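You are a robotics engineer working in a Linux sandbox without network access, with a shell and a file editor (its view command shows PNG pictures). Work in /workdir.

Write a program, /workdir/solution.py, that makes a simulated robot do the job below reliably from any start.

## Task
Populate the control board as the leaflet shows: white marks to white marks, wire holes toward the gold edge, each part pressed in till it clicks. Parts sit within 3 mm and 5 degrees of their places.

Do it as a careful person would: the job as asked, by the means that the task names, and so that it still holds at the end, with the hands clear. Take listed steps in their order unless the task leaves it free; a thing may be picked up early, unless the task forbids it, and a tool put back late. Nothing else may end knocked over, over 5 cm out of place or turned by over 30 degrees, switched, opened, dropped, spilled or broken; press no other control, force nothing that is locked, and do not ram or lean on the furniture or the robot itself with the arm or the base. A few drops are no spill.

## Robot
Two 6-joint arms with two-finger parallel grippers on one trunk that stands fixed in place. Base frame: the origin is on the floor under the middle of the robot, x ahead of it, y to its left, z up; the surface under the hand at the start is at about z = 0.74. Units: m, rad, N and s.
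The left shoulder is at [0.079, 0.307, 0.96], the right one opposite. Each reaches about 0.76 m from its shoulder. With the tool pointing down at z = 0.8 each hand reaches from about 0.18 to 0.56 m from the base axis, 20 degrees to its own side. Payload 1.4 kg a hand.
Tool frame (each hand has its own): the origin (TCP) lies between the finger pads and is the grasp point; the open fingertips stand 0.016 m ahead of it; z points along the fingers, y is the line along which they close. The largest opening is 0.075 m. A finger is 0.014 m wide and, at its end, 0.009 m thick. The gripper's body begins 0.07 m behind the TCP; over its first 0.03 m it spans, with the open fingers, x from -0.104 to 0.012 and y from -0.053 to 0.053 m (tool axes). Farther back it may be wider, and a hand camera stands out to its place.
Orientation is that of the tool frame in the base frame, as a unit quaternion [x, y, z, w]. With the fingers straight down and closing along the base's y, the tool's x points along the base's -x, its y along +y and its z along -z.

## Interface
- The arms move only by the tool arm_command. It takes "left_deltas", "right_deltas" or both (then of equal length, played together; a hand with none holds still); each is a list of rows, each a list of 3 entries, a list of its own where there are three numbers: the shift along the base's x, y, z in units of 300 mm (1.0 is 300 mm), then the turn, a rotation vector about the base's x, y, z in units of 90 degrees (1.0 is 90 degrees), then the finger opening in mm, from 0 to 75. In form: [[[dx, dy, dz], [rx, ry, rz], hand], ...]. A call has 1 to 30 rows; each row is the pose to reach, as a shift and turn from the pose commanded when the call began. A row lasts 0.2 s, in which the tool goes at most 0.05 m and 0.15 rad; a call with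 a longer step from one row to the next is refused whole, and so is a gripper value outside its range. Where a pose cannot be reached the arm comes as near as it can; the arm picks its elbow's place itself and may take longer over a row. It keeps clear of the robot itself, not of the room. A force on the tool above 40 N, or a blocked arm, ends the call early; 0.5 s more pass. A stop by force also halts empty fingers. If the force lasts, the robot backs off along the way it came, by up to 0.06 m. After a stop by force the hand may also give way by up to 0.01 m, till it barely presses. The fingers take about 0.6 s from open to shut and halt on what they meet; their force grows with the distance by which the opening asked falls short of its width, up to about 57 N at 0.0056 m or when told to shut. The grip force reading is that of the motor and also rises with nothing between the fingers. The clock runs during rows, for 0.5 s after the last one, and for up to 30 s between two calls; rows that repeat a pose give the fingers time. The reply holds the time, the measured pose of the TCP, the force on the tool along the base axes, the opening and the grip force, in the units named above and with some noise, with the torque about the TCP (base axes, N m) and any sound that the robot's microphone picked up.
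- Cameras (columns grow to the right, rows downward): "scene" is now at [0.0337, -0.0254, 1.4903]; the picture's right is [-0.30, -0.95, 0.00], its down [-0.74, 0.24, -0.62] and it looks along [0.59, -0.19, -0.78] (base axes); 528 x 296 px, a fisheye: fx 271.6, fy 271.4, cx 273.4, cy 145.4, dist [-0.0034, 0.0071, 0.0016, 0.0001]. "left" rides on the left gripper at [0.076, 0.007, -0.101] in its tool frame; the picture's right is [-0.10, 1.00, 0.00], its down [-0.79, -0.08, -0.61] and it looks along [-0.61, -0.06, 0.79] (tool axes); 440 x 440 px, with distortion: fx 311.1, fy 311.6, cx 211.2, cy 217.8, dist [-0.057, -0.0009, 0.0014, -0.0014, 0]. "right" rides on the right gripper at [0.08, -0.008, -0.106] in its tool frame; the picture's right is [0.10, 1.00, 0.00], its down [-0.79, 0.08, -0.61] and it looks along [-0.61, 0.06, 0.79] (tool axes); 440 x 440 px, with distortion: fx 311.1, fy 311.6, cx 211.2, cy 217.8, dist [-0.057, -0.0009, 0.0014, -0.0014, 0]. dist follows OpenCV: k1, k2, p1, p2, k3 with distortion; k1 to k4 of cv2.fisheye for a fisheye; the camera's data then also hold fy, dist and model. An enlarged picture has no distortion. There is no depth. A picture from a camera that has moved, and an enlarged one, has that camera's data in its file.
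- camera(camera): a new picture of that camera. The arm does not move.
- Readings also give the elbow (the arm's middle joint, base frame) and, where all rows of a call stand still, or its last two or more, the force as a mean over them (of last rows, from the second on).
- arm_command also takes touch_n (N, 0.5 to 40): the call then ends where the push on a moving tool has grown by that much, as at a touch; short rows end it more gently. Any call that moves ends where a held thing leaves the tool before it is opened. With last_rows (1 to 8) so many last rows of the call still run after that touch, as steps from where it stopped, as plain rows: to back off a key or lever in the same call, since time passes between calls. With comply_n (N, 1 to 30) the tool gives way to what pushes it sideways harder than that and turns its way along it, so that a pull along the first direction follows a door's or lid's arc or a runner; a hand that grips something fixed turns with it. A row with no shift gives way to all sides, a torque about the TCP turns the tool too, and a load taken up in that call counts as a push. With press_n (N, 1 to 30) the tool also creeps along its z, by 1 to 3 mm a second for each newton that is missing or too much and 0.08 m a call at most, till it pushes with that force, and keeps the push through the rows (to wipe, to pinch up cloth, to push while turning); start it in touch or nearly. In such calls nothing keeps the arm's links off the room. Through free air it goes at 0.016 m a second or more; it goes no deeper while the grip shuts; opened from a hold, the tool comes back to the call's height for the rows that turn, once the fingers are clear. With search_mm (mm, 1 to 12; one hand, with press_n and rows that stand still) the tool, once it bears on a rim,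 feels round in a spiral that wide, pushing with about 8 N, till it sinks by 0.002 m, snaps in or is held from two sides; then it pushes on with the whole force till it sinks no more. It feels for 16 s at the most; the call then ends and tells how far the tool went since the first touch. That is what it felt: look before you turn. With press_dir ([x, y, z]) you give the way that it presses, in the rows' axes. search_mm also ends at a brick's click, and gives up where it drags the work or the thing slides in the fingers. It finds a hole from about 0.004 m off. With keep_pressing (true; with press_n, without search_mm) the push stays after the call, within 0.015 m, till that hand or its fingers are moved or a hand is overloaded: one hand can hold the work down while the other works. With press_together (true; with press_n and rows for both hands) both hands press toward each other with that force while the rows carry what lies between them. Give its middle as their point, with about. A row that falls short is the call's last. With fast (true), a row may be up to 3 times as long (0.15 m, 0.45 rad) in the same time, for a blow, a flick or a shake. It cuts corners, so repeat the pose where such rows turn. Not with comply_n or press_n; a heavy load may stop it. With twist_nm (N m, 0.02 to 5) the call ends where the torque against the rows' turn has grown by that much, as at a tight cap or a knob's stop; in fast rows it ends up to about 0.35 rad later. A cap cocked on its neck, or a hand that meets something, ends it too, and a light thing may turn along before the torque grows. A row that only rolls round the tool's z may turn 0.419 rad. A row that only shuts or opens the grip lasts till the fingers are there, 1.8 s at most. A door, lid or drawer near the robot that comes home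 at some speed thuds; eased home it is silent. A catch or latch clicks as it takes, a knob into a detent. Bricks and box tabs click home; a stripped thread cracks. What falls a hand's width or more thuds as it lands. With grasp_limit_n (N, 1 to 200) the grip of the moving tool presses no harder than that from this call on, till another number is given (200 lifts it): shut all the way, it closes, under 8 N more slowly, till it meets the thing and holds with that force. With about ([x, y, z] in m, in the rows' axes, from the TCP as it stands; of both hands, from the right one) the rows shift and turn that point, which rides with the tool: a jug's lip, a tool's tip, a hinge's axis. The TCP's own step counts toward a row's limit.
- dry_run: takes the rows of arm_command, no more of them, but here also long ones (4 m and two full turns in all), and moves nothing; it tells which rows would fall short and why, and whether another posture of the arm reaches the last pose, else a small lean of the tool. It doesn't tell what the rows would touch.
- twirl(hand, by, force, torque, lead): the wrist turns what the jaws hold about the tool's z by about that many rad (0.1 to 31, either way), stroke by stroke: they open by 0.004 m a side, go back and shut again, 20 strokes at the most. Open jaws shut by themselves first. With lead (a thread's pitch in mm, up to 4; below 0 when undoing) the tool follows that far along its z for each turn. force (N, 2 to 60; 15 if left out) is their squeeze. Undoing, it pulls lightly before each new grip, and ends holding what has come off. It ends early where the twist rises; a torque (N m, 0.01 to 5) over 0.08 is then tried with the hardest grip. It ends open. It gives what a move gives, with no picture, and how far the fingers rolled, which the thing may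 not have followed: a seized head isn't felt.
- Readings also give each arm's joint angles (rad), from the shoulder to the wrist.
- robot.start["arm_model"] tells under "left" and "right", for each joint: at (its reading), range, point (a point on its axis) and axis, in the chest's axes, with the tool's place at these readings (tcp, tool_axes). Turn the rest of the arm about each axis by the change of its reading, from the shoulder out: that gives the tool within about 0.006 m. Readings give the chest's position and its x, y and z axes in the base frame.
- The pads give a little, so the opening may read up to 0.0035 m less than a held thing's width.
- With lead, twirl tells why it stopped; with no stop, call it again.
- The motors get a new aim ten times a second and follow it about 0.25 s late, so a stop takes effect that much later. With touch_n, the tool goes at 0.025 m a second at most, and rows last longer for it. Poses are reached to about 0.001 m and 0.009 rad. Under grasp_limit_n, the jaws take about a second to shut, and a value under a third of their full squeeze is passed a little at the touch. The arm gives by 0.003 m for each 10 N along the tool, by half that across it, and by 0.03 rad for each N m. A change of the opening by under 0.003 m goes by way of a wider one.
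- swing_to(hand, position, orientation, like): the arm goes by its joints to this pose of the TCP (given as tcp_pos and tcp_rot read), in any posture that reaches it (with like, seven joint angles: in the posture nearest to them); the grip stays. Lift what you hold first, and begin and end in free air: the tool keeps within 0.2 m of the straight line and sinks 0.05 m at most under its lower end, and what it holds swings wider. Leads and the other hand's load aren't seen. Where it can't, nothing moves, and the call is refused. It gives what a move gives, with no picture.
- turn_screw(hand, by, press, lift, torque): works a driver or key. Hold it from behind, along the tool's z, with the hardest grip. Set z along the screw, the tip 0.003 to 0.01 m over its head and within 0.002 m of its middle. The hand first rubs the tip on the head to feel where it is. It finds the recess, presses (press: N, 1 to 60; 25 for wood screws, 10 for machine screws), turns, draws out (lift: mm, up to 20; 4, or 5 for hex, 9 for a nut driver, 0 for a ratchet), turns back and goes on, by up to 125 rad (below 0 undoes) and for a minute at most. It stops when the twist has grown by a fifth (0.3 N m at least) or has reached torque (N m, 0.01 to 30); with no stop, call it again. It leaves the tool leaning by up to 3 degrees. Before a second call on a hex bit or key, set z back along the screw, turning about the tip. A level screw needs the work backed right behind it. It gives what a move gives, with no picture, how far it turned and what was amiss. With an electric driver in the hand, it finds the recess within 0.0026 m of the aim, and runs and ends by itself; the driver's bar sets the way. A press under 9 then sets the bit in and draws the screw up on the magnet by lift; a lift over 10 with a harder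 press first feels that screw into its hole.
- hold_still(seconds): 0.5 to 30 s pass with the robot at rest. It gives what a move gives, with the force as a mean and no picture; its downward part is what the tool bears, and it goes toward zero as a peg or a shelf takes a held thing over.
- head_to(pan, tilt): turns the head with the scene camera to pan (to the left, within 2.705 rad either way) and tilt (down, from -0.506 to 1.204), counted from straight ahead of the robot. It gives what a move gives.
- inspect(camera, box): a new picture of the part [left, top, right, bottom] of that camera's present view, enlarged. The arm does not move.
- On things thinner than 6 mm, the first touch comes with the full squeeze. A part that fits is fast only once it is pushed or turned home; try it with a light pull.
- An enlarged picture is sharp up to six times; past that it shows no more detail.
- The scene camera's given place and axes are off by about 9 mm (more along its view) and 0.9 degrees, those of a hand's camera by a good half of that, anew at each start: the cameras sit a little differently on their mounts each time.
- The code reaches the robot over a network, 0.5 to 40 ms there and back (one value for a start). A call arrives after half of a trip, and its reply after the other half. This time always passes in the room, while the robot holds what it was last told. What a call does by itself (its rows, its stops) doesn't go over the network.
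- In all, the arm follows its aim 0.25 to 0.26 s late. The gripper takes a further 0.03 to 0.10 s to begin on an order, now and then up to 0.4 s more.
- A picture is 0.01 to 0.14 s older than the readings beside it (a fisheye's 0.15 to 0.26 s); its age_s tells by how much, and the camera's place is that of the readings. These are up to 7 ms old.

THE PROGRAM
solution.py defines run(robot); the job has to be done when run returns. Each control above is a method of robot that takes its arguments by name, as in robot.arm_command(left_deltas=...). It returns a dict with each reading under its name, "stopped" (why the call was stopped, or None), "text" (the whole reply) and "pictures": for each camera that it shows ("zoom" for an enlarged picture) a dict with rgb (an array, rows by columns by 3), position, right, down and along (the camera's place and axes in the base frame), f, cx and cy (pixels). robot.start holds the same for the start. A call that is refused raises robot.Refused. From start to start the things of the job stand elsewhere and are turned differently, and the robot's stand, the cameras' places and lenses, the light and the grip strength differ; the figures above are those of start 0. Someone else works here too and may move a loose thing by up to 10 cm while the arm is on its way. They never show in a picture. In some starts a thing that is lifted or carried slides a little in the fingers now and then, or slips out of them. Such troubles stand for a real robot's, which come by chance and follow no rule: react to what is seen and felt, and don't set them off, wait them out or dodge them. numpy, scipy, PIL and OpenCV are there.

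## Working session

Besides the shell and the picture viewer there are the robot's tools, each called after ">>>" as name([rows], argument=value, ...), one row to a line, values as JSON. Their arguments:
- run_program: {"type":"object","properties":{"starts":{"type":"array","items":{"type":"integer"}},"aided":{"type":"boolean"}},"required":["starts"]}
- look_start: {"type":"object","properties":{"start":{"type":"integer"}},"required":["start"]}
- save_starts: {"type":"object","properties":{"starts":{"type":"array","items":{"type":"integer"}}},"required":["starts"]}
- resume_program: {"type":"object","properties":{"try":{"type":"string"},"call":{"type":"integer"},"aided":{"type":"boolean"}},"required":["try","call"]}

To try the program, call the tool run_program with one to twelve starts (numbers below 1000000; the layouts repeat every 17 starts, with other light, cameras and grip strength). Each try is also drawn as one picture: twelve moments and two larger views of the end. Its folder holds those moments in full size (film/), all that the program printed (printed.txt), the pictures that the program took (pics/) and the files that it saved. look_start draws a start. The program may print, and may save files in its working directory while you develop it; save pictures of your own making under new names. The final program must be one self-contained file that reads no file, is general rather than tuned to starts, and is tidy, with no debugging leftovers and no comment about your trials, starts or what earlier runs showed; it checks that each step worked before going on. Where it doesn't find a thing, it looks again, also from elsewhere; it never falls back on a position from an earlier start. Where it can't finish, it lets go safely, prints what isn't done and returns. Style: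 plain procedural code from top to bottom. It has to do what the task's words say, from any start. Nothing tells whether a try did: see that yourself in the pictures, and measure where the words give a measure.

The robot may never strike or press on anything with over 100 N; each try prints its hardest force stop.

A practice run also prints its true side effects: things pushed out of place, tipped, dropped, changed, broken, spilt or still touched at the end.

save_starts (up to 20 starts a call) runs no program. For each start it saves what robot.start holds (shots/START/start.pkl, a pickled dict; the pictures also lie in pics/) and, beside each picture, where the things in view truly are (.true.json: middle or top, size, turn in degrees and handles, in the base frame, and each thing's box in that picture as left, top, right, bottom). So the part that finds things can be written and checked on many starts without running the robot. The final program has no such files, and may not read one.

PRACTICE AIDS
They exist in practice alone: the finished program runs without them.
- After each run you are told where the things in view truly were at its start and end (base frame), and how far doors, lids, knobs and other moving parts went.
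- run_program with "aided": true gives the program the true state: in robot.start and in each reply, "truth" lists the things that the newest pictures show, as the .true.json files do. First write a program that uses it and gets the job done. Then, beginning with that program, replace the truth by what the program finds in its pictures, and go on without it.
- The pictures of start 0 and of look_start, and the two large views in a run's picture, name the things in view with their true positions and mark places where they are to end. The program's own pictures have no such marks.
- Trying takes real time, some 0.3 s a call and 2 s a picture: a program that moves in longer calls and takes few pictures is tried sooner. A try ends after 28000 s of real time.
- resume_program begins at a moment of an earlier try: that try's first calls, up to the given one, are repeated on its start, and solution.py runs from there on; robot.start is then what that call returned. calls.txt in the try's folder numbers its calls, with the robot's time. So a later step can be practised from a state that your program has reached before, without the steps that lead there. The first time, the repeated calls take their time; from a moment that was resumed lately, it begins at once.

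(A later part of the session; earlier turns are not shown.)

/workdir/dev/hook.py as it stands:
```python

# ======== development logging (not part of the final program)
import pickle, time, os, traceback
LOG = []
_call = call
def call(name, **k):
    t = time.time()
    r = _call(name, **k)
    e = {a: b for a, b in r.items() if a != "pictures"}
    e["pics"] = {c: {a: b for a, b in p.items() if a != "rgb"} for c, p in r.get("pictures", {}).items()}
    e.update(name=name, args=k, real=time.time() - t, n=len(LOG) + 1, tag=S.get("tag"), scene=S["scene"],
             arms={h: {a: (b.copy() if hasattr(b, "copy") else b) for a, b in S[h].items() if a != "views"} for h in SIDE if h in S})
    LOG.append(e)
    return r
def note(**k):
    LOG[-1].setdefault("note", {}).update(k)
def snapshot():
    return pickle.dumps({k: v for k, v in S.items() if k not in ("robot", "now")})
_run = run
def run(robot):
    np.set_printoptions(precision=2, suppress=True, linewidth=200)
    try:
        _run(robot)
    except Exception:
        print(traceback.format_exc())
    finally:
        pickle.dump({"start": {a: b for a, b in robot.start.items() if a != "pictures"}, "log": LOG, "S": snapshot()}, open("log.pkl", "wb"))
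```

View /workdir/tmp/a.png

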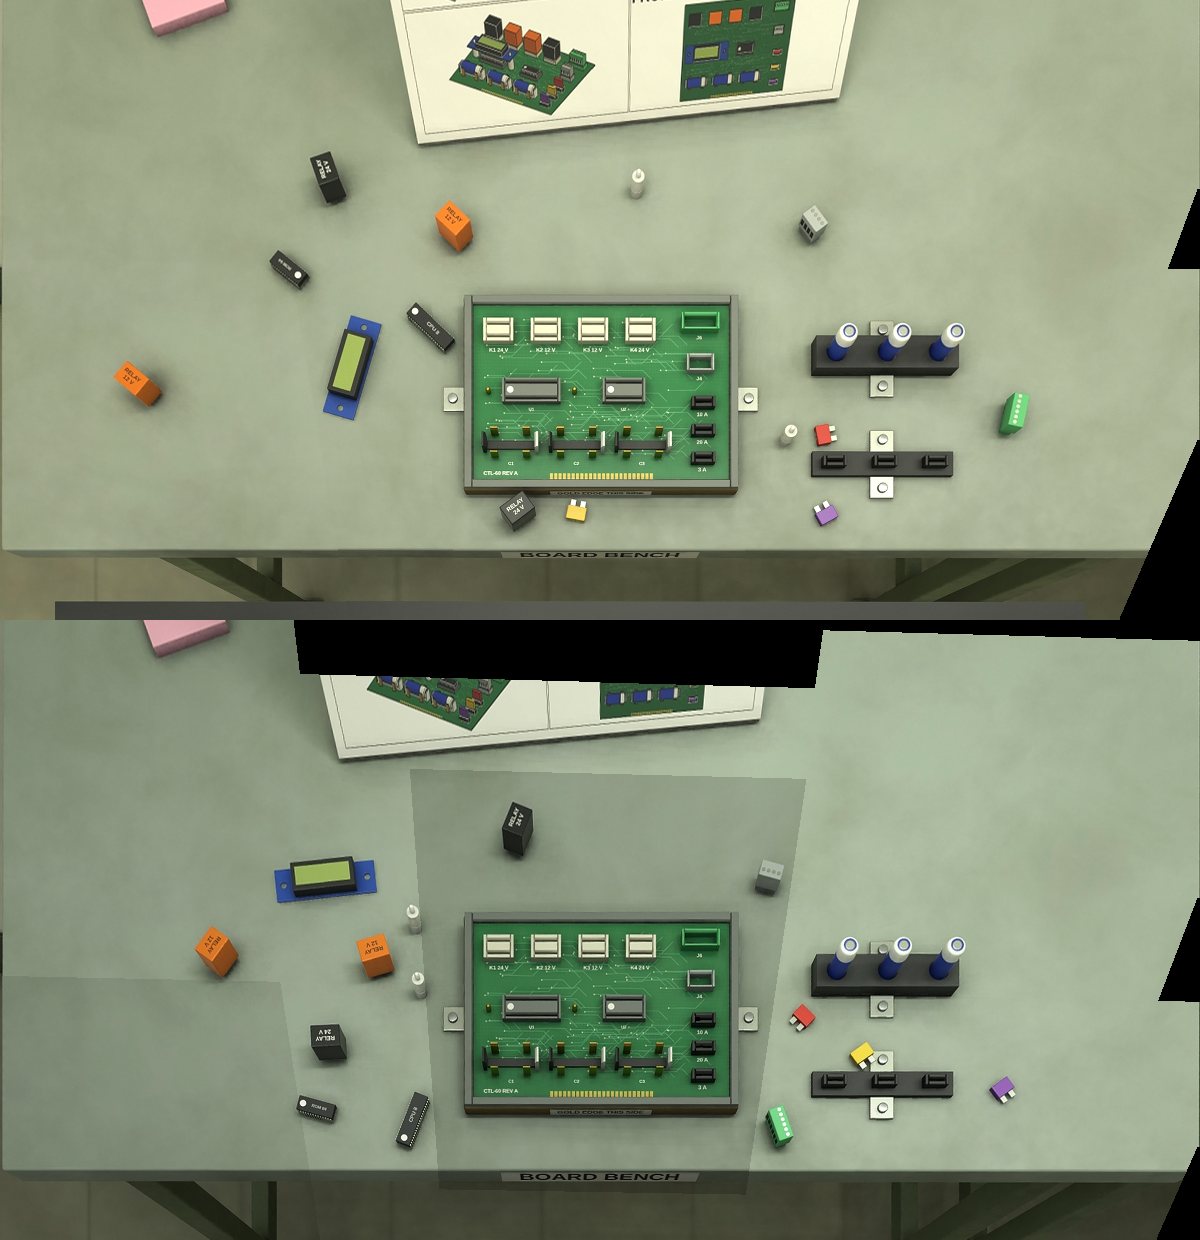

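```bash
cd /workdir && ls && wc -l src/*.py dev/*.py && cat mk.sh && cat src/00_head.py src/10_kin.py
```

```text
dev
mk.sh
pics
runs
shots
solution.py
src
start0
tmp
   61 src/00_head.py
   74 src/10_kin.py
  122 src/20_board.py
  133 src/22_solids.py
   68 src/24_shapes.py
   94 src/30_cal.py
   10 dev/an1.py
   10 dev/an2.py
   12 dev/an3.py
   81 dev/base0.py
   51 dev/cal1.py
   32 dev/dim1.py
   21 dev/dim2.py
   12 dev/dim3.py
   37 dev/dim4.py
   31 dev/exp1.py
   24 dev/exp2.py
   55 dev/exp3.py
   50 dev/exp4.py
   27 dev/exp5.py
   45 dev/exp_common.py
   23 dev/fing1.py
   17 dev/fric1.py
   27 dev/hook.py
   25 dev/kin0.py
   75 dev/map1.py
   14 dev/map2.py
   43 dev/map3.py
   17 dev/mont.py
   21 dev/plot.py
   12 dev/show.py
   19 dev/surv0.py
   13 dev/truths.py
   23 dev/util.py
   49 dev/vis.py
 1428 total
#!/bin/bash
# usage: mk.sh file...  -> solution.py = src + given dev files + hook
cd /workdir; cat src/*.py "$@" dev/hook.py > solution.py; python3 -c "import ast;ast.parse(open('solution.py').read())"
"""Populate the control board in the order of its leaflet.

All places are given in the board's frame: the origin is the middle of the board's top face, z points up and
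the gold edge lies toward -x. Lengths are in m, unless a table says mm.
"""
import cv2
import numpy as np
from scipy.spatial import ConvexHull, cKDTree
from scipy.spatial.transform import Rotation

S = {}  # all that is known about the robot and the bench
SIDE = {"left": 1, "right": -1}
TABLE = -0.016
X, Y, Z = np.eye(3)


# ---------------------------------------------------------------- poses (4 x 4 matrices)

def rot(v):
    return cv2.Rodrigues(np.asarray(v, float))[0]


def rotvec(R):
    return Rotation.from_matrix(R).as_rotvec()


def pose(p=(0, 0, 0), R=np.eye(3)):
    T = np.eye(4)
    T[:3, :3], T[:3, 3] = R, p
    return T


def turn(axis, degrees):
    return pose(R=rot(np.radians(degrees) * axis))


def inv(T):
    return pose(-T[:3, :3].T @ T[:3, 3], T[:3, :3].T)


def apply(T, points):
    return np.asarray(points) @ T[:3, :3].T + T[:3, 3]


def nudge(T, d):
    """T turned about its own origin by d[:3] and shifted by d[3:]."""
    return pose(T[:3, 3] + d[3:], rot(d[:3]) @ T[:3, :3])


def gap(A, B):
    """The nudge that takes A to B."""
    return np.r_[rotvec(B[:3, :3] @ A[:3, :3].T), B[:3, 3] - A[:3, 3]]


def raised(T, height):
    return pose([0, 0, height]) @ T


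def norm(v):
    return np.linalg.norm(v, axis=-1)


# ---------------------------------------------------------------- the arms' geometry

LOW = np.array([-2.583, -1.536, 0.035, -1.536, 0.035, -2.059])
HIGH = np.array([3.019, 2.059, 3.054, 1.536, 3.107, 2.059])
DOWN = turn(Y, 180)


def forward(hand, q):
    """The tool's pose in the robot's base frame, and each joint's axis and a point on it."""
    s = SIDE[hand]
    links = [([0.06, 0.3 * s, 0.96], -s * Z, 0), ([0.02, 0, 0], Y, 0), ([0, 0, 0.264], Y, np.pi / 2),
             ([0.245, 0, 0.06], Y, np.pi / 2), ([0, 0, -0.074], s * X, np.pi / 2), ([0, 0, 0], s * Z, 0)]
    T, axes, points = np.eye(4), [], []
    for (offset, axis, zero), angle in zip(links, q):
        T = T @ pose(offset, rot(axis * (angle - zero)))
        axes.append(T[:3, :3] @ axis)
        points.append(T[:3, 3])
    return T @ DOWN @ pose([0.044, 0, 0.1663]), np.array(axes), np.array(points)


def backward(hand, T):
    """Joint angles for tool poses (..., 4, 4) in the base frame; NaN where they are out of reach."""
    s = SIDE[hand]
    x, z = T[..., :3, 0], T[..., :3, 2]
    w = T[..., :3, 3] - 0.1663 * z - 0.044 * x - [0.06, 0.3 * s, 0.96]
    a = np.arctan2(w[..., 1], w[..., 0])
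    out = np.stack([np.cos(a), np.sin(a), 0 * a], -1)
    side = np.stack([-np.sin(a), np.cos(a), 0 * a], -1)
    b = np.arctan2(-(z * out).sum(-1), -z[..., 2])
    c = np.arcsin(np.clip((z * side).sum(-1), -1, 1))
    ahead = out * np.cos(b)[..., None] - Z * np.sin(b)[..., None]
    d = np.arctan2((T[..., :3, 1] * ahead).sum(-1) * -1, -(x * ahead).sum(-1))
    r = np.hypot(w[..., 0], w[..., 1]) - 0.02 + 0.074 * np.sin(b)
    h = w[..., 2] + 0.074 * np.cos(b)
    upper, fore = 0.264, np.hypot(0.245, 0.06)
    k = (r * r + h * h - upper ** 2 - fore ** 2) / (2 * upper * fore)
    bend = np.arccos(np.where(np.abs(k) < 1, k, np.nan))
    shoulder = np.arctan2(r, h) - np.arctan2(fore * np.sin(bend), upper + fore * np.cos(bend))
    elbow = bend + np.arctan2(0.06, 0.245)
    return np.stack([-s * a, shoulder, elbow, np.pi + b - shoulder - elbow, np.pi / 2 + s * c, s * d], -1)


def tool_at(hand, q):
    """Where the tool truly is when the motors read q."""
    arm = S[hand]
    return arm["base"] @ forward(hand, q + arm["offsets"])[0]


def joints_for(hand, T):
    """What the motors read when the tool truly is at T."""
    arm = S[hand]
    return backward(hand, inv(arm["base"]) @ T) - arm["offsets"]


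def room(hand, T):
    """How far (rad) the joints stay from their ends and the arm from its full stretch; below 0 out of reach."""
    q = joints_for(hand, T)
    ends = np.minimum(q - LOW, HIGH - q).min(-1)
    return np.nan_to_num(np.minimum(ends, (q[..., 2] - 0.4) / 2), nan=-1)


def joints(hand):
    return np.delete(S["now"][hand + "_joint angles"], 2)


def tool(hand):
    return tool_at(hand, joints(hand))


def read_pose(hand):
    now = S["now"]
    return pose(now[hand + "_tcp_pos"], Rotation.from_quat(now[hand + "_tcp_rot"]).as_matrix())
```

```bash
cd /workdir && cat src/20_board.py src/22_solids.py
```

```text
# ---------------------------------------------------------------- pictures, and the board as a landmark

# The vias of the board's print (x, y in 0.01 mm).
VIAS = np.array([pair.split(",") + [0] for pair in """
    -7768,10765 -7418,-10113 -7418,-9695 -6028,-4310 -5968,-3039 -5935,1274 -5768,-6045 -5694,-4068 -4808,-9690
    -4655,8392 -4654,1550 -4622,9641 -4562,-2937 -4531,-5935 -4396,1433 -4201,-842 -4096,5133 -3950,5840 -3917,10003
    -3843,5374 -3694,1724 -3550,-5538 -3507,11184 -3482,4342 -3452,10090 -3446,-4371 -3364,9203 -3320,5605
    -3300,6673 -3243,414 -3229,8021 -3160,2882 -3032,11067 -2957,-1977 -2811,9733 -2798,-3548 -2787,9953 -2727,-2181
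    -2712,-336 -2701,4981 -2699,10251 -2686,146 -2669,-1680 -2596,-769 -2593,3265 -2539,-6591 -2413,2721 -2376,-2533
    -2362,-3471 -2340,-147 -2317,-3787 -2311,-1833 -2275,-9514 -2268,5416 -2220,-4103 -2217,-2922 -2152,1854
    -2017,9473 -1986,-7086 -1984,-6570 -1924,-6460 -1903,-3622 -1891,673 -1869,3004 -1783,6910 -1680,-4722
    -1644,-2699 -1618,2380 -1495,-6701 -1479,894 -1445,1337 -1440,-4947 -1312,2628 -1269,3032 -1244,204 -1184,-5110
    -1059,11274 -988,10922 -870,-6423 -435,2606 -151,1605 190,1939 223,-6590 1104,3526 1282,-9787 1334,-9553
    1348,-4892 1415,69 1418,1462 1469,-9764 1476,11372 1494,-9518 1558,695 1664,11081 1831,8825 2143,6114 2154,-6376
    2156,-616 2174,-5818 2220,4870 2359,744 2636,4347 2809,-1357 2966,-2510 2969,5822 2987,946 3037,-6989 3058,-4939
    3229,-2458 3380,9650 3557,9876 3569,-517 3610,-1462 3758,-5136 3789,5341 3821,4331 3827,-6317 3885,3099
    3891,9492 4035,6886 4148,-899 4334,-1647 4412,-1402 4471,1081 4613,11179 4627,8272 4690,8416 4754,7204 5127,7398
    5360,-1284 5455,3699 5534,2733 5708,2649 5938,8307 6848,-2098 7115,7547
    """.split()], float) * 1e-5
VIA_TREE = cKDTree(VIAS)


def given_pose(picture):
    return pose(picture["position"], np.array([picture["right"], picture["down"], picture["along"]]).T)


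def project(view, points):
    d = apply(inv(view["T"]), points)
    return d[..., :2] / d[..., 2:] * view["f"] + view["c"]


def on_plane(view, pixels, height):
    rays = np.c_[(pixels - view["c"]) / view["f"], np.ones(len(pixels))] @ view["T"][:3, :3].T
    eye = view["T"][:3, 3]
    return eye + rays * (height - eye[2]) / rays[:, 2:]


def pixel_slopes(view, points, pivot):
    """How the pixels of points move (n, 2, 6) when the points are nudged about the pivot."""
    d = apply(inv(view["T"]), points)
    A = np.zeros((len(d), 2, 3))
    A[:, 0, 0] = A[:, 1, 1] = 1 / d[:, 2]
    A[:, :, 2] = -d[:, :2] / d[:, 2:] ** 2
    A = view["f"] * A @ view["T"][:3, :3].T
    return np.concatenate([np.cross((points - pivot)[:, None], A), A], 2)


def top_view(view, corner, size, step, height):
    """The picture as seen from straight above; the row grows toward -x and the column toward -y."""
    K = np.array([[view["f"], 0, view["c"][0]], [0, view["f"], view["c"][1]], [0, 0, 1]])
    grid = np.c_[-step * Y, -step * X, np.r_[corner, height] - view["T"][:3, 3]]
    shape = round(size[1] / step), round(size[0] / step)
    return cv2.warpPerspective(view["rgb"], K @ view["T"][:3, :3].T @ grid, shape,
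                               flags=cv2.INTER_CUBIC | cv2.WARP_INVERSE_MAP)


def bright_dots(view):
    """The pixels of small bright dots on green ground, the clearest first."""
    step, corner = 0.00025, np.array([0.1, 0.14])
    top = top_view(view, corner, 2 * corner, step, 0).astype(np.float32)
    red, green, blue = cv2.split(top)
    soft = cv2.GaussianBlur(red, (0, 0), 2.4)
    xx, yy, xy = (cv2.Sobel(soft, -1, *order) for order in ((2, 0), (0, 2), (1, 1)))
    peak = -(xx + yy) / 2 - np.hypot((xx - yy) / 2, xy)
    ground = cv2.blur(np.float32((green > 1.06 * red + 3) & (green > 1.06 * blue)), (21, 21)) > 0.55
    i, j = np.nonzero(((peak == cv2.dilate(peak, np.ones((5, 5)))) & (peak > 2.3) & ground)[1:-1, 1:-1])
    best = np.argsort(-peak[i + 1, j + 1])[:220]
    i, j = i[best] + 1, j[best] + 1
    fine = [(a - b) / (2 * (a + b - 2 * peak[i, j]) - 1e-9)
            for a, b in ((peak[i - 1, j], peak[i + 1, j]), (peak[i, j - 1], peak[i, j + 1]))]
    return project(view, np.c_[corner - step * np.c_[i + fine[0], j + fine[1]], 0 * i])


def fit_vias(view, pixels, pairs, prior, doubt, tolerances):
    """Move the view's camera till its dots lie on vias; gives the view, its covariance and the matches' count."""
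    view, weight = dict(view), np.linalg.inv(doubt)
    for tolerance in tolerances:
        if pairs is None:
            distance, index = VIA_TREE.query(on_plane(view, pixels, 0), distance_upper_bound=tolerance)
            pairs = VIAS[index[distance < 1]], pixels[distance < 1]
        (points, seen), pairs = pairs, None
        for _ in range(3):
            miss = project(view, points) - seen
            J = -pixel_slopes(view, points, view["T"][:3, 3]).reshape(-1, 6)
            w = np.repeat(1 / (0.3 ** 2 + 0.3 * (miss ** 2).sum(1)), 2)
            H = J.T @ (J * w[:, None]) + weight
            view["T"] = nudge(view["T"], -np.linalg.solve(H, J.T @ (w * miss.ravel()) + weight @ gap(prior, view["T"])))
    return view, np.linalg.inv(H), int((norm(miss) < 0.7).sum())


def register(view, doubt, reach):
    """Find the camera's pose from the vias in its picture, which may lie up to reach from where they are expected.

    Gives the corrected view and its covariance, or None.
    """
    pixels = bright_dots(view)
    dots, guesses = on_plane(view, pixels, 0), []
    for dot in dots[:30]:
        near = norm(dots - dot) < 0.03
        anchors = VIAS[norm(VIAS - dot) < reach]
        if near.sum() < 5 or not len(anchors):
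            continue
        for degrees in (-6, -3, 0, 3, 6) if reach > 0.01 else (0,):
            for scale in (0.93, 1, 1.07) if reach > 0.01 else (1,):
                pattern = scale * apply(turn(Z, degrees), dots[near] - dot)
                distance, index = VIA_TREE.query(anchors[:, None] + pattern, distance_upper_bound=0.0015)
                score = np.exp(-(distance / 0.001) ** 2).sum(1)
                k = score.argmax()
                guesses.append((score[k], (VIAS[index[k][distance[k] < 1]], pixels[near][distance[k] < 1])))
    fits = [fit_vias(view, pixels, pairs, view["T"], doubt, (0, 0.0015, 0.001, 0.0006))
            for _, pairs in sorted(guesses, key=lambda guess: -guess[0])[:8]]
    if not fits:
        return None
    best = max(fits, key=lambda fit: fit[2])[0]
    best, cover, count = fit_vias(best, bright_dots(best), None, view["T"], doubt, (0.0007, 0.0005))
    return (best, cover) if count >= (20 if reach > 0.01 else 10) else None


def spread(radians, metres):
    return np.diag(np.repeat([radians, metres], 3) ** 2)



# ---------------------------------------------------------------- shapes made of convex solids (sizes in mm)

def block(x, y, z, paint, soft=0, bevel=(0, 0, 0, 0), depth=0):
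    """A box between the limits x, y, z with edges rounded by soft; its top is drawn in by bevel (-x, +x, -y, +y)."""
    x, y, z = (np.add(sorted(limits), [soft, -soft]) for limits in (x, y, z))
    points = [(a, b, c) for a in x for b in y for c in (z[0], z[1] - depth)]
    points += [(a, b, z[1]) for a in x + [bevel[0], -bevel[1]] for b in y + [bevel[2], -bevel[3]]]
    return np.array(points), paint, soft


def drum(x, y, rings, paint, soft=0):
    """An upright solid of revolution from (radius, height) pairs."""
    angles = np.arange(24) * np.pi / 12
    return np.array([(x + r * np.cos(a), y + r * np.sin(a), z) for r, z in rings for a in angles]), paint, soft


def both(half):
    return -half, half


def shape(*solids):
    """Sample the solids' edges (point, direction, the two faces' normals) and faces (point, normal)."""
    planes, edges, softs, faces, paints = [], [], [], [], []
    chance = np.random.default_rng(0)
    for points, paint, soft in solids:
        hull = ConvexHull(points)
        sides, side = np.unique(np.round(hull.equations, 5) + 0.0, axis=0, return_inverse=True)
        planes.append((sides - [0, 0, 0, soft]) * [1, 1, 1, 0.001])
        for i, corners in enumerate(points[hull.simplices]):
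            for k, j in enumerate(hull.neighbors[i]):
                a, b = np.delete(corners, k, 0)
                count = round(norm(b - a) / 1.3 + 0.3 * (len(sides) > 20)) if side[i] < side[j] else 0
                edges += [(a + (b - a) * (n + 0.5) / count, (b - a) / norm(b - a), *sides[side[[i, j]], :3])
                          for n in range(count)]
                softs += [soft] * count
            area = norm(np.cross(corners[1] - corners[0], corners[2] - corners[0])) / 2
            normal = sides[side[i], :3]
            for weights in chance.dirichlet([1, 1, 1], int(area / 4 + chance.random())):
                faces.append((weights @ corners + soft * normal, normal))
                paints.append(paint)
    whole = {"planes": np.vstack(planes), "first": np.cumsum([0] + [len(p) for p in planes[:-1]]),
             "hulls": [(points + soft * np.sign(points - points.mean(0))) / 1000 for points, _, soft in solids],
             "edges": np.array(edges) * [[0.001], [1], [1], [1]], "soft": np.array(softs) / 1000}
    faces = np.array(faces) * [[0.001], [1]]
    depth = np.maximum.reduceat((faces[:, 0] + 5e-5 * faces[:, 1]) @ whole["planes"][:, :3].T + whole["planes"][:, 3],
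                                whole["first"], 1)
    bare = depth.min(1) > 0
    return dict(whole, faces=faces[bare], paints=np.array(paints)[bare], corners=np.vstack(whole["hulls"]))


def hides(body, T, eye, points, margin):
    """Which points the body at T, swollen by margin, hides from the eye."""
    planes = body["planes"] @ inv(T) - [0, 0, 0, margin]
    near, far = planes[:, :3] @ eye + planes[:, 3], points @ planes[:, :3].T + planes[:, 3]
    t = near / (near - far + 1e-12)
    enter = np.maximum.reduceat(np.where(near > 0, np.where(far < 0, t, 2), 0), body["first"], 1)
    leave = np.minimum.reduceat(np.where((near <= 0) & (far > 0), t, 1), body["first"], 1)
    return (enter < leave).any(1)


def in_sight(view, body, T, points):
    eye, pixels = view["T"][:3, 3], project(view, points)
    clear = (pixels.min(1) > 4) & (pixels.max(1) < len(view["rgb"]) - 5) & ((points - eye) @ view["T"][:3, 2] > 0)
    for other, place, margin in [(body, T, -0.00015)] + view.get("screens", []):
        if clear.any():
            clear[clear] = ~hides(other, place, eye, points[clear], margin)
    return clear


def outline(view, body, T):
    """The visible points on the creases and the silhouette of the body at T, with the edges' normals in the picture."""
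    point, along, a, b = body["edges"].transpose(1, 0, 2)
    ray = apply(inv(T), view["T"][:3, 3]) - point
    lean_a, lean_b = (a * ray).sum(1, keepdims=True), (b * ray).sum(1, keepdims=True)
    rim = lean_a * lean_b < 0
    crease = (np.minimum(lean_a, lean_b) > 0.1 * norm(ray)[:, None]) & ((a * b).sum(1, keepdims=True) < 0.92)
    keep = (rim | crease)[:, 0]
    bulge = np.where(rim, a * abs(lean_b) + b * abs(lean_a), a + b)[keep]
    points = apply(T, point[keep] + bulge / norm(bulge)[:, None] * body["soft"][keep, None])
    clear = in_sight(view, body, T, points)
    points = points[clear]
    way = project(view, points + 1e-4 * along[keep][clear] @ T[:3, :3].T) - project(view, points)
    return points, way[:, ::-1] * [1, -1] / (norm(way)[:, None] + 1e-12), np.flatnonzero(keep)[clear]


# ---------------------------------------------------------------- fitting shapes to pictures

def softened(view, step):
    """The picture's tones, blurred for samples that lie step pixels apart."""
    tones = view.setdefault("tones", {})
    if step not in tones:
        tones[step] = cv2.GaussianBlur(16 * np.sqrt(np.float32(view["rgb"]) + 6), (0, 0), 0.7 * step)
    return tones[step]


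def edges_near(view, pixels, normals, step):
    """The offsets (pixels) and the strengths (0 to 1) of the edges that cross each normal."""
    offsets = np.arange(-9, 10) * step
    places = (pixels[:, None, None] + offsets[:, None, None] * normals[:, None, None]
              + step * np.array([-3, -1.5, 0, 1.5, 3])[:, None] * (normals[:, ::-1] * [1, -1])[:, None, None])
    places = np.float32(places).reshape(len(pixels), -1, 2)
    profile = cv2.remap(softened(view, step), places, None, cv2.INTER_LINEAR, borderMode=cv2.BORDER_REPLICATE)
    profile = profile.reshape(len(pixels), len(offsets), -1, 3).mean(2)
    slope = norm(profile[:, 2:] - profile[:, :-2])
    before, here, after = slope[:, :-2], slope[:, 1:-1], slope[:, 2:]
    peak = (here > before) & (here >= after)
    fine = np.where(peak, (before - after) / (2 * (before + after - 2 * here) - 1e-9), 0)
    return offsets[2:-2] + step * fine, peak * here ** 2 / (here ** 2 + 5.0 ** 2)


def fit_shape(view, body, T, doubt, steps=(4, 2, 1, 1), prior=None):
    """Move the body from T till its edges lie on those of the picture; doubt is the covariance about the prior.

    Gives its pose, the covariance, and the share of its visible edges that the picture bears out.
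    """
    prior, weight = T if prior is None else prior, np.linalg.inv(doubt)
    for step in steps:
        points, normals, _ = outline(view, body, T)
        if len(points) < 12:
            return T, doubt, 0
        offsets, strengths = edges_near(view, project(view, points), normals, step)
        J = (normals[:, :, None] * pixel_slopes(view, points, T[:3, 3])).sum(1)
        d, start, share = np.zeros(6), gap(prior, T), min(1, 40 / len(points))
        for width in step * np.array([3, 2.5, 2, 1.5, 1.2, 1, 0.8, 0.8]):
            miss = offsets - (J @ d)[:, None]
            like = strengths * np.exp(-0.5 * (miss / width) ** 2)
            trust = share * like * like.max(1, keepdims=True) / (like.sum(1, keepdims=True) + 0.05) / (0.8 * step) ** 2
            H = J.T @ (J * trust.sum(1, keepdims=True)) + weight
            d = d + np.linalg.solve(H, J.T @ (trust * miss).sum(1) - weight @ (start + d))
        T = nudge(T, d)
    return T, np.linalg.inv(H), (strengths * np.exp(-0.5 * (miss / (1.5 * step)) ** 2)).max(1).mean()
```

```bash
cd /workdir && cat src/24_shapes.py src/30_cal.py dev/exp_common.py dev/hook.py dev/exp5.py
```

```text
# ---------------------------------------------------------------- the parts, the board and the fingers (mm)
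# A part's origin is the middle of its underside as it sits on the board, with its length along y.

def chip(half, legs):
    return shape(block(both(7), both(half), (5.5, 10), "black", 0.4),
                 drum(0, half - 5.5, [(3.2, 10), (3.2, 10.1)], "white"),
                 *(block((7.3 * s, 7.9 * s), both(legs), (0, 8.3), "any") for s in (1, -1)))


def relay(paint):
    return shape(block(both(10.5), both(14), (5.5, 29.5), paint, 1),
                 *(block((5.6 * s, 6.4 * s), (y - 1.4, y + 1.4), (0, 5.5), "any") for s in (1, -1) for y in (-9, -3, 3, 9)))


def plug(paint, poles):
    half, rows = 2.54 * poles, 5.08 * (np.arange(poles) - (poles - 1) / 2)
    return shape(block(both(7.5), both(half + 1), (7, 22), paint, 1), block(both(5), both(half), (0, 8), paint, 0.6),
                 *(drum(2, y, [(1.8, 22), (1.8, 22.15)], "metal") for y in rows),
                 *(block((-7.65, -7.5), (y - 1.8, y + 1.8), (11, 17), "black") for y in rows))


def fuse(paint):
    return shape(block(both(3), both(9.5), (7, 20), paint, 1),
                 *(block(both(0.5), (2.4 * s, 7.4 * s), (0, 7), "metal") for s in (1, -1)))


def socket(paint, width, length, slot, reach, height):
    """Two end walls and bars between them, with bevelled slots that span slot in x and twice reach in y."""
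    bars = [((slot[1], width), (1.2, 0)), ((-width, -slot[1]), (0, 1.2))] + [(both(slot[0]), (1.2, 1.2))] * (slot[0] > 0)
    return shape(block(both(width), (reach, length), (0, height), paint, 0, (0, 0, 1.2, 0), 1.6),
                 block(both(width), (-length, -reach), (0, height), paint, 0, (0, 0, 0, 1.2), 1.6),
                 *(block(x, both(reach), (0, height), paint, 0, bevel + (0, 0), 1.6) for x, bevel in bars))


def finger(s):
    """The finger on the side s of the tool's y, as it looks when the gripper is shut."""
    tip = [(x, y * s, z) for z, thick, back in ((15.5, 2.4, -6), (-10, 6.5, -30)) for x in (5.7, back) for y in (0, thick)]
    root = [(x, y * s, z) for z, inner, thick, back in ((-10, 0, 6.5, -30), (-52, 2.5, 22, -70), (-62, 3, 23, -95))
            for x in (5.7, back) for y in (inner, thick)]
    return shape((np.array(tip), "black", 0), (np.array(root), "black", 0))


SHAPES = {
    "long chip": chip(25.8, 24.8), "short chip": chip(18.2, 17.2),
    "capacitor": shape(drum(0, 0, [(7.5, 0), (9, 1.5), (9, 34.4)], "blue"),
                       drum(0, 0, [(9.1, 34.4), (9.1, 43), (8.3, 45), (6.3, 46)], "white"),
                       drum(0, 0, [(6, 46), (6, 46.1)], "blue"), drum(0, 0, [(4.5, 46.1), (4.5, 46.2)], "metal")),
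    "black relay": relay("black"), "orange relay": relay("orange"),
    "red fuse": fuse("red"), "yellow fuse": fuse("yellow"), "purple fuse": fuse("purple"),
    "grey plug": plug("grey", 4), "green plug": plug("green", 6),
    "spacer": shape(drum(0, 0, [(6, 0), (6, 8.7)], "white"), drum(0, 0, [(6, 8.7), (6, 21.8)], "white"),
                    drum(0, 0, [(2.5, 21.8), (2.5, 26.8), (1.4, 28.7)], "white")),
    "display": shape(block(both(16), both(50), (0, 1.4), "blue"), block(both(14), both(31), (1.4, 10.6), "black", 0.5),
                     block(both(9), both(27), (10.6, 10.7), "lime"),
                     *(drum(0, y, [(3, 1.4), (3, 1.5)], "any") for y in both(42))),
    "U1": socket("grey", 11.5, 28.4, (6.67, 8.57), 25.3, 6), "U2": socket("grey", 11.5, 20.8, (6.67, 8.57), 17.7, 6),
    "K": socket("white", 11.1, 14.6, (5.05, 7), 11, 7), "F": socket("black", 5, 11.5, (0, 1), 7.95, 8),
    "J4": socket("grey", 7.95, 13.1, (0, 5.4), 10.57, 8), "J6": socket("green", 7.95, 18.2, (0, 5.4), 15.65, 8),
    "C": shape(block(both(4), both(23.5), (0, 2), "black"),
               block(both(7), (23.5, 27), (0, 16), "black", 0, (0, 0, 1.7, 0), 2.7),
               block(both(7), (-27, -23.5), (0, 16), "white", 0, (0, 0, 0, 1.7), 2.7),
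               *(block((9.4 * s, 12 * s), y, (0, 15), "any", 0, (1.7 * (s > 0), 1.7 * (s < 0), 0, 0), 2.3)
                 for s in (1, -1) for y in ((12, 19), (-19, -12)))),
    "pin": shape(drum(0, 0, [(2.5, 0), (2.5, 5.8), (1.4, 7.9)], "any")),
    "finger +": finger(1), "finger -": finger(-1),
}

# ---------------------------------------------------------------- cameras and calibration

def call(name, **arguments):
    reply = getattr(S["robot"], name)(**arguments)
    if "left_tcp_pos" in reply:
        S["now"] = reply
    return reply


def enlarge(camera, middle, half):
    """An enlarged picture round a pixel of the camera's plain view, with the camera's pose as best known."""
    height, width = S["lens"][camera]["rgb"].shape[:2]
    u, v = np.clip(middle, half, [width - half, height - half]).astype(int).tolist()
    picture = call("inspect", camera=camera, box=[u - half, v - half, u + half, v + half])["pictures"]["zoom"]
    T = S["scene"] if camera == "scene" else tool(camera) @ S[camera]["mount"]
    return {"rgb": picture["rgb"], "f": picture["f"], "c": np.array([picture["cx"], picture["cy"]]), "T": T,
            "given": given_pose(picture)}


def zoom(camera, point, radius):
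    """An enlarged picture that shows a ball of this radius round the point."""
    lens = S["lens"][camera]
    d = apply(inv(S["scene"] if camera == "scene" else tool(camera) @ S[camera]["mount"]), point)
    slope = norm(d[:2]) / d[2] + 1e-9
    bent = np.arctan(slope) if camera == "scene" else slope * (1 + lens["dist"][0] * slope ** 2)
    middle = [lens["cx"], lens["cy"]] + lens["f"] * d[:2] / d[2] * bent / slope
    height, width = lens["rgb"].shape[:2]
    return enlarge(camera, middle, int(np.clip(lens["f"] * radius / norm(d), width / 12, height / 2)))


def find_board():
    """Aim the head at the bench and fix the scene camera's pose, and roughly the robot's, from the board."""
    for pan, tilt in ((0, 1.0), (0.15, 1.1), (-0.15, 0.9)):
        call("head_to", pan=pan, tilt=tilt)
        red, green, blue = cv2.split(np.float32(call("camera", camera="scene")["pictures"]["scene"]["rgb"]))
        mask = np.uint8((green > 1.3 * red) & (green > 1.15 * blue))
        count, _, stats, middles = cv2.connectedComponentsWithStats(cv2.morphologyEx(mask, cv2.MORPH_CLOSE, np.ones((7, 7))))
        if count < 2:
            continue
        view = enlarge("scene", middles[1 + stats[1:, cv2.CC_STAT_AREA].argmax()], 52)
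        view["T"] = view["given"]
        middle = on_plane(view, np.array([view["rgb"].shape[1::-1]]) / 2, 0.74 - TABLE)[0]
        view["T"] = pose(-middle) @ view["given"]
        found = register(view, spread(0.03, 0.03), 0.04)
        if found:
            S["scene"] = found[0]["T"]
            eye = S["scene"][:3, 3] - view["given"][:3, 3]
            return pose([eye[0], eye[1], TABLE - 0.74])
    return None


def calibrate(hand):
    """Fit the joints' offsets, the camera's mount and the arm's base to all of this hand's views of the board."""
    arm = S[hand]
    weight = np.diag(1 / np.repeat([0.012, 0.05, 0.012, 0.007, 0.015], 3) ** 2)
    for _ in range(3):
        H, slope = weight.copy(), -weight @ arm["fit"]
        for q, seen, cover in arm["views"]:
            T, axes, points = forward(hand, q + arm["offsets"])
            eye = T @ arm["mount"]
            J = np.zeros((6, 15))
            J[:, :6] = np.c_[axes, np.cross(axes, eye[:3, 3] - points)].T
            J[:3, 6:9] = J[3:, 9:12] = T[:3, :3]
            J[3:, 12:] = np.eye(3)
            trust = np.linalg.inv(cover + 0.0015 ** 2 * J[:, :6] @ J[:, :6].T + spread(0.001, 0.0004))
            miss = gap(arm["base"] @ eye, seen)
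            trust /= 1 + miss @ trust @ miss / 30
            H, slope = H + J.T @ trust @ J, slope + J.T @ trust @ miss
        arm["fit"] = arm["fit"] + np.linalg.solve(H, slope)
        arm["offsets"] = arm["fit"][:6]
        arm["mount"] = nudge(arm["given mount"], arm["fit"][6:12])
        arm["base"] = pose(arm["fit"][12:]) @ S["base"]


def sight_board(hand, point, radius=0.07):
    """Measure the hand camera's pose from the vias round a point of the board; gives the view, or None."""
    arm = S[hand]
    view = zoom(hand, point, radius)
    found = register(view, spread(0.06, 0.02), 0.04 if len(arm["views"]) < 4 else 0.009)
    if found:
        arm["views"].append((joints(hand), found[0]["T"], found[1]))
        calibrate(hand)
    return found and found[0]


def set_up(robot):
    start = robot.start
    S.update(robot=robot, now=start, lens=start["pictures"], scene=np.eye(4))
    for hand in SIDE:
        mount = inv(read_pose(hand)) @ given_pose(start["pictures"][hand])
        S[hand] = {"base": np.eye(4), "offsets": np.zeros(6), "fit": np.zeros(15), "views": [], "mount": mount,
                   "given mount": mount, "aim": read_pose(hand), "opening": 75}


def rows_to(hand, T, step=0.04, rest=0):
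    d = gap(S[hand]["aim"], T)
    n = int(max(1, np.ceil(max(norm(d[3:]) / step, norm(d[:3]) / 0.14))))
    return [nudge(S[hand]["aim"], d * min(1, i / n)) for i in range(1, n + 1 + rest)]
def play(hand, poses, **k):
    arm = S[hand]
    for i in range(0, len(poses), 30):
        part = poses[i:i + 30]
        rows = [[list(d[3:] / 0.3), list(d[:3] / (np.pi / 2)), arm["opening"]] for d in (gap(arm["aim"], T) for T in part)]
        arm["aim"] = part[-1]
        r = call("arm_command", **{hand + "_deltas": rows}, **k)
        if r["stopped"] or "reach" in r["text"]: print("!!", len(LOG), r["stopped"], [l for l in r["text"].split("\n") if "reach" in l])
    return r
def nominal(hand, T): return forward(hand, joints_for(hand, T))[0]
def go(hand, T, **k): return play(hand, rows_to(hand, nominal(hand, T), rest=1), **k)
def ori(yaw=0, pitch=0, roll=0): return turn(Z, yaw) @ turn(Y, pitch) @ turn(X, roll) @ DOWN
def park(hand): play(hand, rows_to(hand, pose([0.12, SIDE[hand] * 0.56, 1.0]) @ ori(SIDE[hand] * 75)))
HULL=np.array([[x,y,z] for x in(-0.104,0.012) for y in(-0.053,0.053) for z in(-0.07,-0.1)]+[[x,y,z] for x in(0.06,0.11) for y in(-0.03,0.03) for z in(-0.08,-0.13)]+[[0,y,0.016] for y in(-0.045,0.045)])
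def path_ok(h, T, zmin=0.055, m=0.06):
    A = tool(h); d = gap(A, T)
    for t in np.linspace(0.1, 1, 10):
        B = nudge(A, d * t); P = apply(B, HULL)
        if room(h, B) < m or P[:, 2].min() < zmin or P[:, 0].max() > 0.25: return False
    return True
def ready(hand): return S["base"] @ pose([0.34, SIDE[hand] * 0.2, 0.9]) @ ori(-SIDE[hand] * 20)
def look_from(hand, point, R, dist):
    look = R[:3, :3] @ np.array([-0.4, 0, 0.92])
    return pose(point - look * dist - R[:3, :3] @ S[hand]["mount"][:3, 3]) @ R
def start_up(robot, n=12, hands=("left", "right")):
    set_up(robot)
    for h in SIDE: park(h)
    S["base"] = find_board()
    rng = np.random.default_rng(0)
    for h in SIDE: S[h]["base"] = S["base"]
    for h in hands:
        go(h, ready(h))
        while len(S[h]["views"]) < n:
            R = pose(R=rot(np.r_[rng.normal(0, 0.3, 2), 0])) @ ori(rng.uniform(-150, 150))
            P = np.array([0, SIDE[h] * 0.03, 0]); T = look_from(h, P, R, rng.uniform(0.2, 0.28))
            if not path_ok(h, T, 0.07) or room(h, T) < 0.15: continue
            go(h, T); e = tool(h) @ S[h]["mount"]; v = sight_board(h, P, 0.085)
            if v is None: print("no reg", len(LOG))
        print(h, np.degrees(S[h]["fit"][:9]), S[h]["fit"][9:] * 1e3)
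        go(h, ready(h)); park(h)

# ======== development logging (not part of the final program)
import pickle, time, os, traceback
LOG = []
_call = call
def call(name, **k):
    t = time.time()
    r = _call(name, **k)
    e = {a: b for a, b in r.items() if a != "pictures"}
    e["pics"] = {c: {a: b for a, b in p.items() if a != "rgb"} for c, p in r.get("pictures", {}).items()}
    e.update(name=name, args=k, real=time.time() - t, n=len(LOG) + 1, tag=S.get("tag"), scene=S["scene"],
             arms={h: {a: (b.copy() if hasattr(b, "copy") else b) for a, b in S[h].items() if a != "views"} for h in SIDE if h in S})
    LOG.append(e)
    return r
def note(**k):
    LOG[-1].setdefault("note", {}).update(k)
def snapshot():
    return pickle.dumps({k: v for k, v in S.items() if k not in ("robot", "now")})
_run = run
def run(robot):
    np.set_printoptions(precision=2, suppress=True, linewidth=200)
    try:
        _run(robot)
    except Exception:
        print(traceback.format_exc())
    finally:
        pickle.dump({"start": {a: b for a, b in robot.start.items() if a != "pictures"}, "log": LOG, "S": snapshot()}, open("log.pkl", "wb"))
def resync(h): S[h]["aim"] = forward(h, joints(h))[0]
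def touch(h, T, low):
    go(h, raised(T, low + 0.03)); go(h, raised(T, low + 0.012))
    A = S[h]["aim"]
    r = call("arm_command", **{h + "_deltas": [[[0, 0, -0.002 * i / 0.3], [0, 0, 0], S[h]["opening"]] for i in range(1, 28)]}, touch_n=5)
    resync(h)
    B = tool(h); note(T=B)
    r = call("arm_command", **{h + "_deltas": [[[0, 0, 0], [0, 0, 0], S[h]["opening"]]] * 8}, press_n=5, press_dir=[0, 0, -1])
    resync(h); C = tool(h)
    print(S["tag"], "%.1f %.1f" % ((B[2, 3] - TABLE) * 1e3, (C[2, 3] - TABLE) * 1e3), "up in tool", B[2, :3], np.array(r[h + "_ft_force"]), np.array(r[h + "_ft_torque"]), "lever", np.cross(r[h + "_ft_force"], r[h + "_ft_torque"]) / norm(r[h + "_ft_force"]) ** 2 * 1e3)
    go(h, raised(T, low + 0.04))
def run(robot):
    start_up(robot, n=10, hands=("right",))
    h = "right"
    go(h, ready(h))
    P = apply(S["base"], [0.42, -0.43, 0.74])
    go(h, pose(P + [0, 0, 0.1]) @ ori(0))
    for o, yaw in ((20, 90), (0, 60)):
        S[h]["opening"] = o
        for t in (0, 12, 18, 22, 26, 30, 34, 38, 42, 46):
            S["tag"] = "body %d %d" % (o, t)
            touch(h, pose(P + [0, -0.03, 0]) @ turn(Z, yaw) @ ori(0, t), 0.016 + max(0, t - 30) * 0.0015)
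    go(h, pose(P + [0, 0, 0.1]) @ ori(0))
    for t in (54, 57, 60, 65, 70):
        S["tag"] = "cam %d" % t
        touch(h, pose(P + [0.05, 0, 0]) @ ori(0, -t), 0.016 + max(0, t - 52) * 0.0024)
    print(S["now"]["text"])
```

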